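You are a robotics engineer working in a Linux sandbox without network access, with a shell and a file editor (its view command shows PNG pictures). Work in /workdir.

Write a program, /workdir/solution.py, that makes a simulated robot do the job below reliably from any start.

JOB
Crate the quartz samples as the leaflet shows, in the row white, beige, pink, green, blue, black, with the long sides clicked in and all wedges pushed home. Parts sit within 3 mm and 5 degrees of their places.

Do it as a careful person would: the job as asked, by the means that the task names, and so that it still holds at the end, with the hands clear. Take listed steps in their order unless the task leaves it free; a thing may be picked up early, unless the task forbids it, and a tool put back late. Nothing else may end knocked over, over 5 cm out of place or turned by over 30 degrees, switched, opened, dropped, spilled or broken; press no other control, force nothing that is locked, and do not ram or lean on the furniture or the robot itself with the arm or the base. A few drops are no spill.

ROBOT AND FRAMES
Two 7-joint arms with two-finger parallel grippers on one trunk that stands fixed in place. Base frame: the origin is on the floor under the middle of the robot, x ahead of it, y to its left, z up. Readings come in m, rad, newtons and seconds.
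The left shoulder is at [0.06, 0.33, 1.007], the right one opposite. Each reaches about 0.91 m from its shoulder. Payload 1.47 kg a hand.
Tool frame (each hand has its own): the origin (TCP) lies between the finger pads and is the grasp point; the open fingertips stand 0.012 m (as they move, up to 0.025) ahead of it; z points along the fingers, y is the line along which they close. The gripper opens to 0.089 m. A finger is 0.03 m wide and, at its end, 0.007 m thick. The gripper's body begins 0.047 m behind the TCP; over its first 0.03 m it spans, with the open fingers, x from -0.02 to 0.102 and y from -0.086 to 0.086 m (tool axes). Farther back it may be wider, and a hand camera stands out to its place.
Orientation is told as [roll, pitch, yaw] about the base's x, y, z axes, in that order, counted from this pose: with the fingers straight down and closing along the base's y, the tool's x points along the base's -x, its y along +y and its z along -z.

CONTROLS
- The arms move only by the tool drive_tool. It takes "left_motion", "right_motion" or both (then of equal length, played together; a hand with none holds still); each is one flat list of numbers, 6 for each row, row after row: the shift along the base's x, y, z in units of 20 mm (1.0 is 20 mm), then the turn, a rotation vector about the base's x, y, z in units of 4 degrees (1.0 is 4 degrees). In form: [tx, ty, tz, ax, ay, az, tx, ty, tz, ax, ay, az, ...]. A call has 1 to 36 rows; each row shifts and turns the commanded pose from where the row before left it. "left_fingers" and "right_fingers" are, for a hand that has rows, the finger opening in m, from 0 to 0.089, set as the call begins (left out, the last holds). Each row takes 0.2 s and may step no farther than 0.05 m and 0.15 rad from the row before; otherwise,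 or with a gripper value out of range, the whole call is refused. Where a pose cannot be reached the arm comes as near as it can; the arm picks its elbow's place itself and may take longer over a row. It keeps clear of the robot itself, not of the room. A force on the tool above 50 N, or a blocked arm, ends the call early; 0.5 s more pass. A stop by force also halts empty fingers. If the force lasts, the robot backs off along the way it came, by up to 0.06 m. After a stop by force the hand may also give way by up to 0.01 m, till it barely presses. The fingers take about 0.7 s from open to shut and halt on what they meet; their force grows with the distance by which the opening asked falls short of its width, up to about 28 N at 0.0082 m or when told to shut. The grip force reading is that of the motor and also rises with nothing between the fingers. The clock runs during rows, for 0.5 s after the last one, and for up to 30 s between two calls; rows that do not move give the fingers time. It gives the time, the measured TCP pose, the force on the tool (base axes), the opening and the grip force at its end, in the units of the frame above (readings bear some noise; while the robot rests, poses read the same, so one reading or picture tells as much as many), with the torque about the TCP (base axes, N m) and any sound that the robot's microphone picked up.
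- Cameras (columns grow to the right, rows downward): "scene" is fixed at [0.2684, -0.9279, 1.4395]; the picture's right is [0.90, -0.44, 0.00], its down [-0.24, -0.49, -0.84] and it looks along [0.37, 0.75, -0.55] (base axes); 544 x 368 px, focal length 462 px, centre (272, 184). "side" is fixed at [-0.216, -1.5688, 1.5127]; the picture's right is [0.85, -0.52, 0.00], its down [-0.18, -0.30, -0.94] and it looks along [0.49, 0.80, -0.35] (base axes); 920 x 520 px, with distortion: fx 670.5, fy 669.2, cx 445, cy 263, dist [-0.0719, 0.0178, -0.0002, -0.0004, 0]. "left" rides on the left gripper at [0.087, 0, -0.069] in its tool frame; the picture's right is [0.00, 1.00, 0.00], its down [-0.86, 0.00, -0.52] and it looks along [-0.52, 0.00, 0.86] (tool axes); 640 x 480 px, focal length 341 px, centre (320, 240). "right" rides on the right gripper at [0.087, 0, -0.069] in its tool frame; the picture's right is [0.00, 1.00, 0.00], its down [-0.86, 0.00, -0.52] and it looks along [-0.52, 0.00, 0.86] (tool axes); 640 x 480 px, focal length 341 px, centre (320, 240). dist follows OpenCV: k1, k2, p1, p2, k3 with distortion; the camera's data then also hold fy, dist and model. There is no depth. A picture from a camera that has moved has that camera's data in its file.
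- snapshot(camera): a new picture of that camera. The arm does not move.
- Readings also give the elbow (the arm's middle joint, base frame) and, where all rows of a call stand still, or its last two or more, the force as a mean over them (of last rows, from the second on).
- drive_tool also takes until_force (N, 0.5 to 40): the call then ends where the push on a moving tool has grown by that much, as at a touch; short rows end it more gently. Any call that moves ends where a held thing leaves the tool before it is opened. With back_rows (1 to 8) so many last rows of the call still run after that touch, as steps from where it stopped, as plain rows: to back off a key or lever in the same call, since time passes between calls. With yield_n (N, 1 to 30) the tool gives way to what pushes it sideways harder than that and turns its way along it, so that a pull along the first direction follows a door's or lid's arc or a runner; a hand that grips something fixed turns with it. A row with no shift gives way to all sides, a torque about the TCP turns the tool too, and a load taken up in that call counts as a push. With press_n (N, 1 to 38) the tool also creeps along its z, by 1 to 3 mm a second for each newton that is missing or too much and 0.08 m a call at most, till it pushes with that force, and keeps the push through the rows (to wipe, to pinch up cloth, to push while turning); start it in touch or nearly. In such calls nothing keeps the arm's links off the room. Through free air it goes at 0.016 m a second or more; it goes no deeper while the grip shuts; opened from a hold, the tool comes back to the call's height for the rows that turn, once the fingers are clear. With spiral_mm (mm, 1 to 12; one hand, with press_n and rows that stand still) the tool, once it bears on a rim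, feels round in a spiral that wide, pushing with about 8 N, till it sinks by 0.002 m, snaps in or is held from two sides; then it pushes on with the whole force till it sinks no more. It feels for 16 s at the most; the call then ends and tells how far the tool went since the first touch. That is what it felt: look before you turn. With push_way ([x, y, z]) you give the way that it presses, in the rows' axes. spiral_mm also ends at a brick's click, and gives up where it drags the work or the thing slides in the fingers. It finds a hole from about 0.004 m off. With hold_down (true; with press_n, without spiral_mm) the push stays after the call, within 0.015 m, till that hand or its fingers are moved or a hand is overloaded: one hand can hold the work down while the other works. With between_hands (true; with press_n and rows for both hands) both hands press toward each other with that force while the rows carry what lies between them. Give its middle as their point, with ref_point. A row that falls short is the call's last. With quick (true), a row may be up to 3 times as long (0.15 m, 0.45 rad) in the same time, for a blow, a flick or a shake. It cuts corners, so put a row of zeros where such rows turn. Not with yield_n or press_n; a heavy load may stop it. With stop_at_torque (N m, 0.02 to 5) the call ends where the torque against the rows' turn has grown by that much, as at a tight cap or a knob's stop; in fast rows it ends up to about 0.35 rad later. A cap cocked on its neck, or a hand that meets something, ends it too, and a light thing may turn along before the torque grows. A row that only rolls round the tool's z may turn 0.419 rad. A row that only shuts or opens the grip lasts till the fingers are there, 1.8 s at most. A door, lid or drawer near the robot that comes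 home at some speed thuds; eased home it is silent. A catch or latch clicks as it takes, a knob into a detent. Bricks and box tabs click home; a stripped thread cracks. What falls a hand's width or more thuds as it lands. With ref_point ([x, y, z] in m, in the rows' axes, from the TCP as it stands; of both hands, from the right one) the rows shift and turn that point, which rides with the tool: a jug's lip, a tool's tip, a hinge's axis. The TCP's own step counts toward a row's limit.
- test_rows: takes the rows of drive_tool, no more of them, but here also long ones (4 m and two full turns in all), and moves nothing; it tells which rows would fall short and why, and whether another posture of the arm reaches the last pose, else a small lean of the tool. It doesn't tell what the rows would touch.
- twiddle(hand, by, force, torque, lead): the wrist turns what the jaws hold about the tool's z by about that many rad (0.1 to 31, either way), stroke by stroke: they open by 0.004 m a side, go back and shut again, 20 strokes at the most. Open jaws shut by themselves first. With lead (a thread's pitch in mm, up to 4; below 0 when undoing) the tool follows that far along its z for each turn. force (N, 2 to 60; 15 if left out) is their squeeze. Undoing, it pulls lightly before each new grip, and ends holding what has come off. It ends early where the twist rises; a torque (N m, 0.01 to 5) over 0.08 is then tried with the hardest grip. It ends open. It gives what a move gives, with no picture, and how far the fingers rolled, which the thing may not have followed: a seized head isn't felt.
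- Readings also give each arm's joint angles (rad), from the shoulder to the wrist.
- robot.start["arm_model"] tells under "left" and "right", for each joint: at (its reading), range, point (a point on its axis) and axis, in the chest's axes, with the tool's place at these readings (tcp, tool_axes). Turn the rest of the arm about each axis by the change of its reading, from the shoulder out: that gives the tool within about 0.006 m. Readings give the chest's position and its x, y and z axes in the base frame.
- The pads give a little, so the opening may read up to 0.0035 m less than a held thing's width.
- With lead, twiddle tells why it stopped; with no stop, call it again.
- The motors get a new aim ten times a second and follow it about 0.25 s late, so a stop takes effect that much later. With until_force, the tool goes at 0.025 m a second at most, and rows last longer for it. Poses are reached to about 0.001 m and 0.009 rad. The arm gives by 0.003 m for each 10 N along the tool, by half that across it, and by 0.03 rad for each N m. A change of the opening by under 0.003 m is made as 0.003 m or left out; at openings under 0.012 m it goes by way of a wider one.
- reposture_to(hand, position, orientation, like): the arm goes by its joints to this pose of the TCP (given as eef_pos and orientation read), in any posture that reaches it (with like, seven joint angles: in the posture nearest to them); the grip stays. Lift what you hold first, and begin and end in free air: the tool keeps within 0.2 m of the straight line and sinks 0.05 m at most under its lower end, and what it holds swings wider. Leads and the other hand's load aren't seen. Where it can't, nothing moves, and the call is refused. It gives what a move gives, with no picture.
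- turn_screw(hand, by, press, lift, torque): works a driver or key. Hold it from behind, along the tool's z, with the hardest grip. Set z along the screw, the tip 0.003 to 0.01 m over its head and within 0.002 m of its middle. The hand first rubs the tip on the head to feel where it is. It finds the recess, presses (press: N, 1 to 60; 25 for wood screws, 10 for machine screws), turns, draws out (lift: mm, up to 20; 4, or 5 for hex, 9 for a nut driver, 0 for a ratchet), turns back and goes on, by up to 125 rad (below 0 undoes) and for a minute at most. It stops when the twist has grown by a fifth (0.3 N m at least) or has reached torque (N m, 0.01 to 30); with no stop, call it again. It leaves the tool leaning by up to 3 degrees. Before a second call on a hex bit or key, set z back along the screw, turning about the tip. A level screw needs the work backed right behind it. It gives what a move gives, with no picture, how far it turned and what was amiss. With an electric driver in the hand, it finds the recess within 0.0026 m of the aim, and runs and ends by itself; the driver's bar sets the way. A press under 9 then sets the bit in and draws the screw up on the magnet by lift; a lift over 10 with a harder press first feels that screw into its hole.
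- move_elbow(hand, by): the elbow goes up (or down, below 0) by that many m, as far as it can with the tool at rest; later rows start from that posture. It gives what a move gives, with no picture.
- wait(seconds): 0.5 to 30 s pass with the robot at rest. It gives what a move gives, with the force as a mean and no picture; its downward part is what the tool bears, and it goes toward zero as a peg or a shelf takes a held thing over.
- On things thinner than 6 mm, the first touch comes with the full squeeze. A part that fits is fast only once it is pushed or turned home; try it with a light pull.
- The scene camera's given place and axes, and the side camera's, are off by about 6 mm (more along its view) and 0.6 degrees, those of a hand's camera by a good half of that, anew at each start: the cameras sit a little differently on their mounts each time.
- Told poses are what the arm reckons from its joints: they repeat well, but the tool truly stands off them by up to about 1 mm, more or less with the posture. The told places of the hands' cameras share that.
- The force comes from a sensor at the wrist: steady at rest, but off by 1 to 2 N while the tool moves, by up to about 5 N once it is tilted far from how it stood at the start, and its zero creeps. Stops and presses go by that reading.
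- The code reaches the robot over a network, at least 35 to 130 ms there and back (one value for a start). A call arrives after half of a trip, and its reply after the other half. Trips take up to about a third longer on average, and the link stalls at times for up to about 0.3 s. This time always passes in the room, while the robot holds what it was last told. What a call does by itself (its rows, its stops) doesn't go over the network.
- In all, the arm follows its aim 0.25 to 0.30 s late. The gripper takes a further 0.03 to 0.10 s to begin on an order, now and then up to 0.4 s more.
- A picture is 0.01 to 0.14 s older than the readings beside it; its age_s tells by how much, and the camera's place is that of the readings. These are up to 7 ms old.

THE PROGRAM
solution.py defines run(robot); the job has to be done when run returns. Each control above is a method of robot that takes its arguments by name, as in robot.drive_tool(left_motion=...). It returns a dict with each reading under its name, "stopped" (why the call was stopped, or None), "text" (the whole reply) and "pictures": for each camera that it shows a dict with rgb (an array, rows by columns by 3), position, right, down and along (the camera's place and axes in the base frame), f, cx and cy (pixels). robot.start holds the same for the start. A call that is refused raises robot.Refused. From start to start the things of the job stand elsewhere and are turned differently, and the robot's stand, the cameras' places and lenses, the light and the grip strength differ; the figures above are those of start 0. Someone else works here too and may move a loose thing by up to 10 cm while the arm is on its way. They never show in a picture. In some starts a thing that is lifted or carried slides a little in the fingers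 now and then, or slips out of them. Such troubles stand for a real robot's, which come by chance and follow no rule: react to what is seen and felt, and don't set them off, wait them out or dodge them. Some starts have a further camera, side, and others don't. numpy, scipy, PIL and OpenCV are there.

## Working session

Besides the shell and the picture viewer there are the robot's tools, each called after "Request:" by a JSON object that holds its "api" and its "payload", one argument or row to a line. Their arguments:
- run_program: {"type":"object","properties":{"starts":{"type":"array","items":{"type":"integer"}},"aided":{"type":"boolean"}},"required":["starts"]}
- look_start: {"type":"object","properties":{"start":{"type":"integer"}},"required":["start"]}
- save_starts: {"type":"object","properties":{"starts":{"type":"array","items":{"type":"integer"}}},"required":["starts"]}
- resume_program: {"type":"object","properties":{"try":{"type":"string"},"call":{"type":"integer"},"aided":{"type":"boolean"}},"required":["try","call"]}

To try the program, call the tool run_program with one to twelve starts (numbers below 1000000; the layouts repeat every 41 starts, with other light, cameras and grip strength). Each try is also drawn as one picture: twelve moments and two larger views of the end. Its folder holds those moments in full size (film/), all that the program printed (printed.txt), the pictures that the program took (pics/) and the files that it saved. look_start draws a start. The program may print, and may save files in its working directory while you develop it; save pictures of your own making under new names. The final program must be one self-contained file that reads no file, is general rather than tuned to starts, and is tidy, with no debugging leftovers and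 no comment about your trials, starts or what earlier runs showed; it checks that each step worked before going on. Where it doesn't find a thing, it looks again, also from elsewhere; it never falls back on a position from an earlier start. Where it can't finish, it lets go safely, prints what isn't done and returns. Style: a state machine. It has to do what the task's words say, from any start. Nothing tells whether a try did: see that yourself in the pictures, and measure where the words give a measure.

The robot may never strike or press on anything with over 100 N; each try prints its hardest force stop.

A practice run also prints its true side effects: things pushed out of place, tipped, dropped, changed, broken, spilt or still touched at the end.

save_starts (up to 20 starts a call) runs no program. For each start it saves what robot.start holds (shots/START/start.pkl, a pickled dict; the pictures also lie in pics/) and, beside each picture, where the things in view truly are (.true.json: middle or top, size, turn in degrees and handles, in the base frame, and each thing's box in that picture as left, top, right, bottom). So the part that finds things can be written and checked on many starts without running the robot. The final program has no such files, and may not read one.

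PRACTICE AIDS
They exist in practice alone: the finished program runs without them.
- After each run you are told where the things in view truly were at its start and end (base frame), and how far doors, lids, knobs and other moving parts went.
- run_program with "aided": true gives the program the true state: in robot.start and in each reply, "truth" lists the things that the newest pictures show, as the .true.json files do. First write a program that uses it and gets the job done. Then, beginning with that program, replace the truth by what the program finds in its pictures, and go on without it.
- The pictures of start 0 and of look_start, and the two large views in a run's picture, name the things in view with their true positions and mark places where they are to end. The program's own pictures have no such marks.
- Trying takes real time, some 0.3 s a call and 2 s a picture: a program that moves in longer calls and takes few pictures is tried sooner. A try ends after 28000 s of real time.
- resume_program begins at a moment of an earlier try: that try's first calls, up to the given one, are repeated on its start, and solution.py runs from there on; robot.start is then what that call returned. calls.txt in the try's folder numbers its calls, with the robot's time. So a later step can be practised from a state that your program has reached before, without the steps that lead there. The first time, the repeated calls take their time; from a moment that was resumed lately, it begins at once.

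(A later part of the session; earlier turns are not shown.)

```bash
cd /workdir; sed -n 290,560p src/h_job.py; cat src/y_dev.py src/z_run.py
```

```text
        lift = [shifted(arm.pose, shift) for shift in lift_of(part, plan.grip)]
        plan.origin, part.sunk, self.last_seen = replace(part), 0, None
        if not arm.follow(lift, pace=0.008):
            raise Trouble(f"stopped while lifting: {arm.stopped}")
        return self.carry

    def move_crate(self, pose):
        if self.plan and self.plan.seat:
            change = pose @ inverse(self.scene.crate)
            self.plan.goal, self.plan.entry = change @ self.plan.goal, change[:3, :3] @ self.plan.entry
        super().move_crate(pose)

    def see_hold(self, in_doubt=False):
        """Look where the crate is and how the part sits in the hand.

        A hand's own camera sees its part edge on; if that may have slid, the other hand has a look.
        """
        arm, part = self.plan.arm, self.plan.part
        self.check_hold(arm)
        pictures = [self.look(arm)]
        part.pose = arm.pose @ inverse(arm.grasp)
        self.follow_crate(pictures)

        def fits(margin):
            kept, slid = fit_in_hand(part.kind.shape, part.pose, arm.grasp, pictures, self.scene.solids(part))
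            apart = distance_between(kept.pose @ arm.grasp, slid.pose @ arm.grasp)
            return (slid, True) if apart > margin and slid.share > kept.share + 0.06 else (kept, False)

        fit, has_slid = fits(1.8 * MM)
        in_doubt = in_doubt or globals().get("ALWAYS")  # DEV
        if in_doubt or has_slid or fit.share < 0.4:
            pictures = self.look_across(arm) + pictures
            if len(pictures) == 1:
                return
            self.line_up(pictures[0])
            fit, has_slid = fits(1.3 * MM)
            print("   SLID" if has_slid else "      kept", self.robot.n, self.plan.seat)  # DEV
        self.debug("part", pictures, part, part.pose, fit)  # DEV
        if fit.share > 0.4:
            part.pose, arm.grasp = fit.pose, inverse(fit.pose) @ arm.pose

    def carry(self):
        """Bring the part before its place."""
        plan = self.plan
        self.travel(plan.arm, shifted(plan.goal, plan.entry) @ plan.arm.grasp)
        if not plan.seat:
            return self.put_down
        self.see_hold()
        if np.linalg.norm(step_between(plan.part.pose, shifted(plan.goal, plan.entry))[0]) > 15 * MM:
            return self.carry
        return self.push_in if plan.part.kind is WEDGE else self.lower

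    def hold_at(self, along, across, height):
        """The tool's pose with the held part so many mm off its place."""
        return self.plan.goal @ spot(along, across, height) @ self.plan.arm.grasp

    def off_place(self):
        """By how many mm the held part is off its place: along, across and above it."""
        arm = self.plan.arm
        self.check_hold(arm)
        print("   at", np.round(offset_from(self.plan.goal, arm.pose @ inverse(arm.grasp)) / np.repeat([MM, DEG], 3), 1))  # DEV
        return offset_from(self.plan.goal, arm.pose @ inverse(arm.grasp))[:3] / MM

    def sink(self, enough):
        """Lower the part to within so many mm of its place; where it bears on a rim, lift it and try a little aside."""
        arm, rim = self.plan.arm, self.plan.entry[2] / MM - HOVER
        arm.follow([self.hold_at(0, 0, rim + 9)], pace=0.004, until_force=6)
        for aside in PECKS:
            arm.follow([self.hold_at(*aside, rim + 6), self.hold_at(*aside, rim + 3)], pace=0.004)
            arm.follow([self.hold_at(*aside, rim + 2), self.hold_at(*aside, -4)], pace=0.004, until_force=6)
            if self.off_place()[2] > enough and aside in PECKS[::6]:
                self.see_hold(in_doubt=True)
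            height = self.off_place()[2]
            if height <= enough:
                return
            print("peck", self.robot.n, self.plan.seat, round(height, 1))  # DEV
            rim = min(rim, height)
        raise Trouble(f"the {arm.held.kind.name} doesn't go in")

    def put_down(self):
        """Set the part down on the bench, or back in its stand."""
        plan = self.plan
        part, depth = plan.part, plan.entry[2] / MM - HOVER
        self.sink(12)
        self.let_go(plan.arm, plan.grip.span + 0.01)
        part.pose, part.sunk, part.fetched = shifted(plan.goal, (part.pose - plan.goal)[:3, 3] * (1, 1, 0)), round(depth), True
        fit = self.refit(part, [self.look(plan.arm)], slack_of(part, 8, 15))
        if fit.share > 0.4:
            part.pose = fit.pose
        return self.go_on()

    def lower(self):
        self.sink(4)
        return self.click_in if self.plan.part.kind is SIDE else self.release

    def click_in(self):
        """Press a long side down harder and harder, till it is heard to snap in."""
        arm = self.plan.arm
        for force in (16, 24, 31, 38, 38):
            if not arm.snapped:
                arm.rest(6, press_n=force, yield_n=2, push_way=[0, 0, -1])
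                self.off_place()  # DEV
        arm.rest(4, press_n=2, yield_n=2, push_way=[0, 0, -1])
        if not arm.snapped:
            raise Trouble(f"the {self.plan.seat} doesn't click in")
        return self.release

    def push_in(self):
        """Slide a wedge through its lug till its head meets the lug; more would only shove the crate."""
        arm = self.plan.arm
        for _ in range(3):
            for along, height, pace in ((-WEDGE.sunk_in - 3, 2.5, 0.004), (-18, 0.8, 0.003), (-4, 0.2, 0.003), (3.5, 0, 0.001)):
                if not arm.follow([self.hold_at(along, 0, height)], pace=pace, until_force=6):
                    break
            if abs(self.off_place()[0]) > 1.5:
                self.see_hold(in_doubt=True)
            if self.off_place()[0] > -1.5:
                return self.release
            self.withdraw()
        raise Trouble(f"the {self.plan.seat} doesn't go home")

    def let_go(self, arm, opening):
        """Open the fingers and back away from the part."""
        part = arm.held
        part.pose, arm.held = arm.pose @ inverse(arm.grasp), None
        arm.rest(3, fingers=opening)
        way = way_out(arm, arm.pose, opening, self.scene.obstacles(part))[0]
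        arm.nudge(0.03 * UP if way is None else way, pace=0.012, rest=1)

    def release(self):
        plan = self.plan
        self.let_go(plan.arm, plan.grip.width + 0.006)
        plan.part.pose, plan.part.seated, plan.seat.part = plan.goal, True, plan.part
        return self.check

    def sits_well(self, part, pictures):
        fit = self.refit(part, pictures, (3, 1, 1, 1, 1, 2), (8, 5, 3, 2, 1.5, 1.5))
        middle = frame(part.kind.shape.middle)
        miss = offset_from(part.pose @ middle, fit.pose @ middle)
        return fit.is_sure(0.4) and np.linalg.norm(miss[:3]) < 2.3 * MM and np.linalg.norm(miss[3:]) < 4 * DEG

    def check(self):
        """See that the part sits in its place, from above as well if the first picture leaves a doubt."""
        arm, seat = self.plan.arm, self.plan.seat
        pictures = [self.look(arm)]
        if not (self.follow_crate(pictures) and self.sits_well(seat.part, pictures)):
            print("second look", self.robot.n, seat)  # DEV
            pictures = self.look_at(seat.part.middle, (0.22, 0.28), 2, arm)
            self.follow_crate(pictures)
            if seat.kind is not SIDE and not self.sits_well(seat.part, pictures):
                self.unseat(seat, pictures)
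        self.surveys = 0
        return self.choose

    def inspect(self):
        """Look over the wedges once more, and take the hands away."""
        pictures = self.look_at(self.scene.at(0, 0, 113), (0.22, 0.28), 3)
        self.follow_crate(pictures)
        for seat in self.seats:
            if seat.kind is WEDGE and not self.sits_well(seat.part, pictures):
                self.unseat(seat, pictures)
        for arm in self.arms:
            self.park(arm)

    # ---- when things go wrong

    def check_hold(self, arm):
        if arm.width < self.plan.grip.width - 4 * MM:
            raise Trouble(f"the {arm.held.kind.name} has left the fingers")

    def lose(self, part):
        self.scene.parts.remove(part)
        self.last_seen = part.middle

    def unseat(self, seat, pictures):
        """Find where a part that is off its place sits, so that it can be taken up again."""
        part, seat.part = seat.part, None
        fit = fit_along(part.kind.shape, part.pose, pictures, self.scene.solids(part), (3, 2, 3, 2, 2, 4))
        part.pose, part.seated, part.sunk = fit.pose, False, part.kind.sunk_in
        if not fit.is_sure():
            self.lose(part)
        raise Trouble(f"the {seat} isn't in its place")

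    def search(self):
        """Look for what has gone astray: round where it was last seen, else all over the bench."""
        scene, last_seen, self.last_seen = self.scene, self.last_seen, None
        if last_seen is not None:
            x, y, _ = apply(inverse(scene.station), last_seen) / MM
            pictures, region = self.look_at(scene.at(x, y, BENCH_Z), (0.3, 0.36), 3), scene.region(x, y, 0.2, 0.2)
        else:
            self.surveys += 1
            if self.surveys > 3:
                return self.give_up
            pictures = [picture for arm, spots in zip(self.arms, SURVEY) for x, y in spots
                        for picture in self.look_at(scene.at(x, y, BENCH_Z), (0.36, 0.42), self.surveys, arm)]
            region = scene.region(*WHOLE_BENCH)
        self.follow_crate(pictures)
        forget_moved(scene, pictures)
        known = list(scene.parts)
        find_missing(scene, pictures, region)
        for part in scene.parts:
            part.sought = part.sought or part not in known
        return self.go_on()

    def recover(self):
        """Get the hands free, so that the step can be tried anew."""
        if not (self.scene and self.scene.surveyed):
            return self.calibrate if self.scene else self.get_ready
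        for arm in self.arms:
            if arm.held and arm.width < self.plan.grip.width - 4 * MM:
                arm.held.pose = arm.pose @ inverse(arm.grasp)
                self.lose(arm.held)
                arm.held = None
                arm.nudge(0.04 * UP, pace=0.012)
            if arm.held:
                self.withdraw()
            if arm.fell_short:
                self.straighten(arm)
            if arm.held:
                return self.put_back
        return self.go_on() if self.last_seen is None else self.search

    def withdraw(self):
        """Draw the held part out of its seat, if it is there."""
        plan = self.plan
        along, across, height = self.off_place()
        back, _, up = plan.entry @ plan.goal[:3, :3] / MM
        if back - 8 < along < 8 and abs(across) < 8 and height < up:
            plan.arm.follow([self.hold_at(min(along, back), across, z) for z in (height, up)], pace=0.008)

    def put_back(self):
        """Return the part to where it was taken from."""
        plan = self.plan
        self.plan = replace(plan, seat=None, goal=plan.origin.pose, entry=(plan.origin.sunk + HOVER) * MM * UP)
        if plan.seat:
            self.see_hold(in_doubt=True)
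        return self.carry

    def give_up(self):
        """Put back what a hand still holds, and take the hands away."""
        if self.plan and self.plan.arm.held:
            self.withdraw()
            self.put_back()()
            self.put_down()
        for arm in self.arms if self.scene else ():
            self.park(arm)


def run(robot):
    Job(robot).run()
import pickle, time, base64, copy, zlib
np.set_printoptions(precision=2, suppress=True, linewidth=200)
LOG=None
_print=print
def print(*a,**k):
    t=' '.join(map(str,a))
    if LOG: LOG.write(t+'\n'); LOG.flush()
    if 'SLID' in t or 'ACROSS' in t or (t.startswith('==') and 'fetch' in t) or not 'heard: snap' in t and not t.startswith(('==','   fit','-- ','      ','   stand','   at','   found')): _print(t)
class Spy:
    def __init__(s, robot, first=0):
        s.robot=robot; s.start=robot.start; s.Refused=robot.Refused; s.n=first; s.truth=robot.start.get('truth',[]); s.t0=time.time(); s.log=LOG
    def __getattr__(s, name):
        if name.startswith('__') or name=='robot': raise AttributeError(name)
        f=getattr(s.robot,name)
        def call(**kw):
            r=f(**kw); s.n+=1
            if 'truth' in r: s.truth=r['truth']
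            if name=='drive_tool':
                h='left' if 'left_motion' in kw else 'right'
                opts=' '.join(f'{k.split("_")[-1]}={np.round(v,4)}' for k,v in kw.items() if not k.endswith('motion'))
                extra=dict.fromkeys(l.split('; the commanded')[0].replace('the force on the tool changed by as much as was asked','FORCE').replace(' hand)',')') for l in r['text'].split('\n') if not l.startswith(('left_','right_','clock','chest')) and 'joints allow' not in l and 'stops so far' not in l)
                line=f"   #{s.n} t={r['clock']:.0f} {h[0]}{len(kw[h+'_motion'])//6} {opts} {np.round(np.array(r[h+'_eef_pos'])*1000,1)} F={r[h+'_force']} w={r[h+'_grip_width']*1000:.1f} "+' | '.join(extra).replace('stopped in ','').replace(f'({h})','')
                s.log.write(line+f" g={r[h+'_grasp_force']} T={r[h+'_torque']} J={np.round(np.array(r[h+'_joint angles'])/DEG).astype(int)}\n")
                if any('FORCE' not in e for e in extra): print(line)
            elif name in('reposture_to','move_elbow'): s.log.write(f"   #{s.n} t={r['clock']} {name} pos={np.array(r[kw['hand']+'_eef_pos'])*1000} {kw['hand']} J={np.round(np.array(r[kw['hand']+'_joint angles'])/DEG).astype(int)} {r['stopped']}\n")
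            elif name!='snapshot': print(f"   #{s.n} {name} {kw if name!='test_rows' else r['text']}")
            return r
        return call
def mmdeg(v): return np.array(v)/np.repeat([MM,DEG],3)
def draw(pic,items,obst=None,k=2):
    im=cv2.resize(np.ascontiguousarray(pic.rgb[...,::-1]),None,fx=k,fy=k,interpolation=cv2.INTER_CUBIC)
    for it in items:
        shape,pose=it[:2]; col=it[2] if len(it)>2 else (0,255,0)
        idx=visible_edges(pic,shape,pose,obst or Boxes.of([]))
        if len(idx):
            px,n=edge_lines(pic,shape,pose,idx)
            for p,nn in zip(px,n):
                t=np.array([nn[1],-nn[0]])*1.5; a=((p+0.5)*k-0.5+t)*16; b=((p+0.5)*k-0.5-t)*16
                cv2.line(im,tuple(a.astype(int)),tuple(b.astype(int)),col,1,cv2.LINE_AA,4)
    return im
def part_from_truth(t):
    c=np.array(t['centre']); n=t['name']; yaw=t['yaw']*DEG
    if 'wedge' in n:
        p=frame(c,(0,0,yaw+np.pi/2))@frame((-0.015,0,-0.010)); return Part(WEDGE,p)
    if 'batten' in n: return Part(BATTEN,frame(c,(0,0,yaw))@frame((0,0,-0.0075)))
    if 'lid' in n: return Part(LID,frame(c,(0,0,yaw))@frame((0,0,-0.0135)))

class Pk(pickle.Pickler):
    def persistent_id(s,o):
        if isinstance(o,Kind): return 'K'+o.name
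        if isinstance(o,Spy): return 'robot'
class Upk(pickle.Unpickler):
    def persistent_load(s,i): return s.robot if i=='robot' else {k.name:k for k in (COMB,SAMPLE,SIDE,END,BATTEN,LID,WEDGE)}[i[1:]]
    def find_class(s,m,n): return globals()[n] if n in ('Arm','Scene','Part','Seat','Plan','Grip','Boxes') else super().find_class(m,n)
def freeze(o):
    import sys,types,io
    m=types.ModuleType('devmod'); sys.modules['devmod']=m
    for c in (Arm,Scene,Part,Seat,Plan,Grip,Boxes): c.__module__='devmod'; setattr(m,c.__name__,c)
    f=io.BytesIO(); Pk(f).dump(o); return f.getvalue()
def thaw(b,robot):
    import io
    u=Upk(io.BytesIO(b)); u.robot=robot; return u.load()
def desc(pl):
    g=pl.grip; z=g.pose[:3,2]
    return f"{pl.seat or 'fetch '+pl.part.kind.name}: {pl.arm.name} tilt{np.degrees(np.arctan2(z[0],-z[2])):.0f} lean{np.degrees(np.arcsin(z[1])):.0f} tw{yaw_of(g.nudge)/DEG:.0f} x{g.pose[0,3]*1000:.0f} z{g.pose[2,3]*1000:.0f} open{pl.opening*1000:.0f} cost{pl.cost:.1f}"
class DevJob(Job):
    STATES='get_ready calibrate survey clear_the_way choose approach grip carry put_back put_down lower click_in push_in push_home release check search recover inspect give_up'.split()
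    def __init__(s,robot):
        super().__init__(robot)
        for n in dir(Job):
            if n in s.STATES or n in getattr(Job,'MORE',()): setattr(s,n,s.wrap(n,getattr(s,n)))
    def wrap(s,n,f):
        def g():
            if n=='approach': s.robot.doing=desc(s.plan).split(':')[0]; print(f'== #{s.robot.n}',desc(s.plan))
            else: print('--',n,s.robot.n)
            if n not in('get_ready','calibrate','survey'):
                d={k:v for k,v in s.__dict__.items() if not callable(v) and k not in('robot','pictures')}
                s.robot.states.setdefault(s.robot.n,(n,freeze(d)))
            if n=='search' and s.last_seen is None and s.seats[0].part and globals().get('STOP_LOST'): print('STOP: lost'); return None
            if n=='clear_the_way':
                for p in s.scene.parts:
                    if p.kind in FETCHING_HOLDS: print('     ',p.kind.name,np.round(p.pose[:3,3]*1000),round(yaw_of(p.pose)/DEG))
                print('     ',[p.colour for p in s.scene.parts if p.colour],'station',s.scene.station[:3,3]*1000)
            return f()
        g.__name__=n
        return g
    def debug(s,tag,pictures,part,guess,fit):
        print(f'   fit {tag}',mmdeg(offset_from(guess,fit.pose)).round(1),f'share {fit.share:.2f} n {fit.count} doubt',mmdeg(fit.doubt).round(1), *(['crate-station',mmdeg(offset_from(s.scene.station,fit.pose))[[0,1,2,5]].round(1)] if part is None else []))
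        if part is not None:
            cv2.imwrite(f'ov_{s.robot.n:03d}.jpg',draw(pictures[0],[(part.kind.shape,fit.pose)]+[(BASE,s.scene.crate,(255,0,0))],Boxes.joined([s.scene.solids(part).grown(-0.0003)])),[1,80])
def dev_run(robot,state=None,cls=None,first=None):
    global LOG; LOG=open('log.txt','w')
    spy=Spy(robot); spy.states={}; job=(cls or DevJob)(spy); st=None
    if state:
        spy.n,name,b=pickle.loads(zlib.decompress(base64.b64decode(state)))
        job.__dict__.update(thaw(b,spy))
        for a in job.arms:
            if not hasattr(a,'offset'): a.offset=a.bias+np.array({'left':[1.48,0.33,0.09],'right':[0.58,0.85,-0.09]}[a.name])*MM
        for a in job.arms: a.snapped=getattr(a,'snapped',False); a.read(robot.start); a.parking=Arm(robot,a.name).parking if 'arm_model' in robot.start else tool_pose([0.55, a.side * 0.56, 1.07, 0, -0.05, np.pi + a.side * 0.4])
        job.arms[0].partner,job.arms[1].partner=job.arms[1],job.arms[0]
        for x in job.seats: x.failed_grips=[]
        st=getattr(job,first or name)
    try: job.run(st)
    finally: pickle.dump(spy.states,open('states.pkl','wb')); print('real',time.time()-spy.t0)
def run(robot):
    dev_run(robot,globals().get('STATE'),first=globals().get('FIRST'))
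STOP_LOST=True
```

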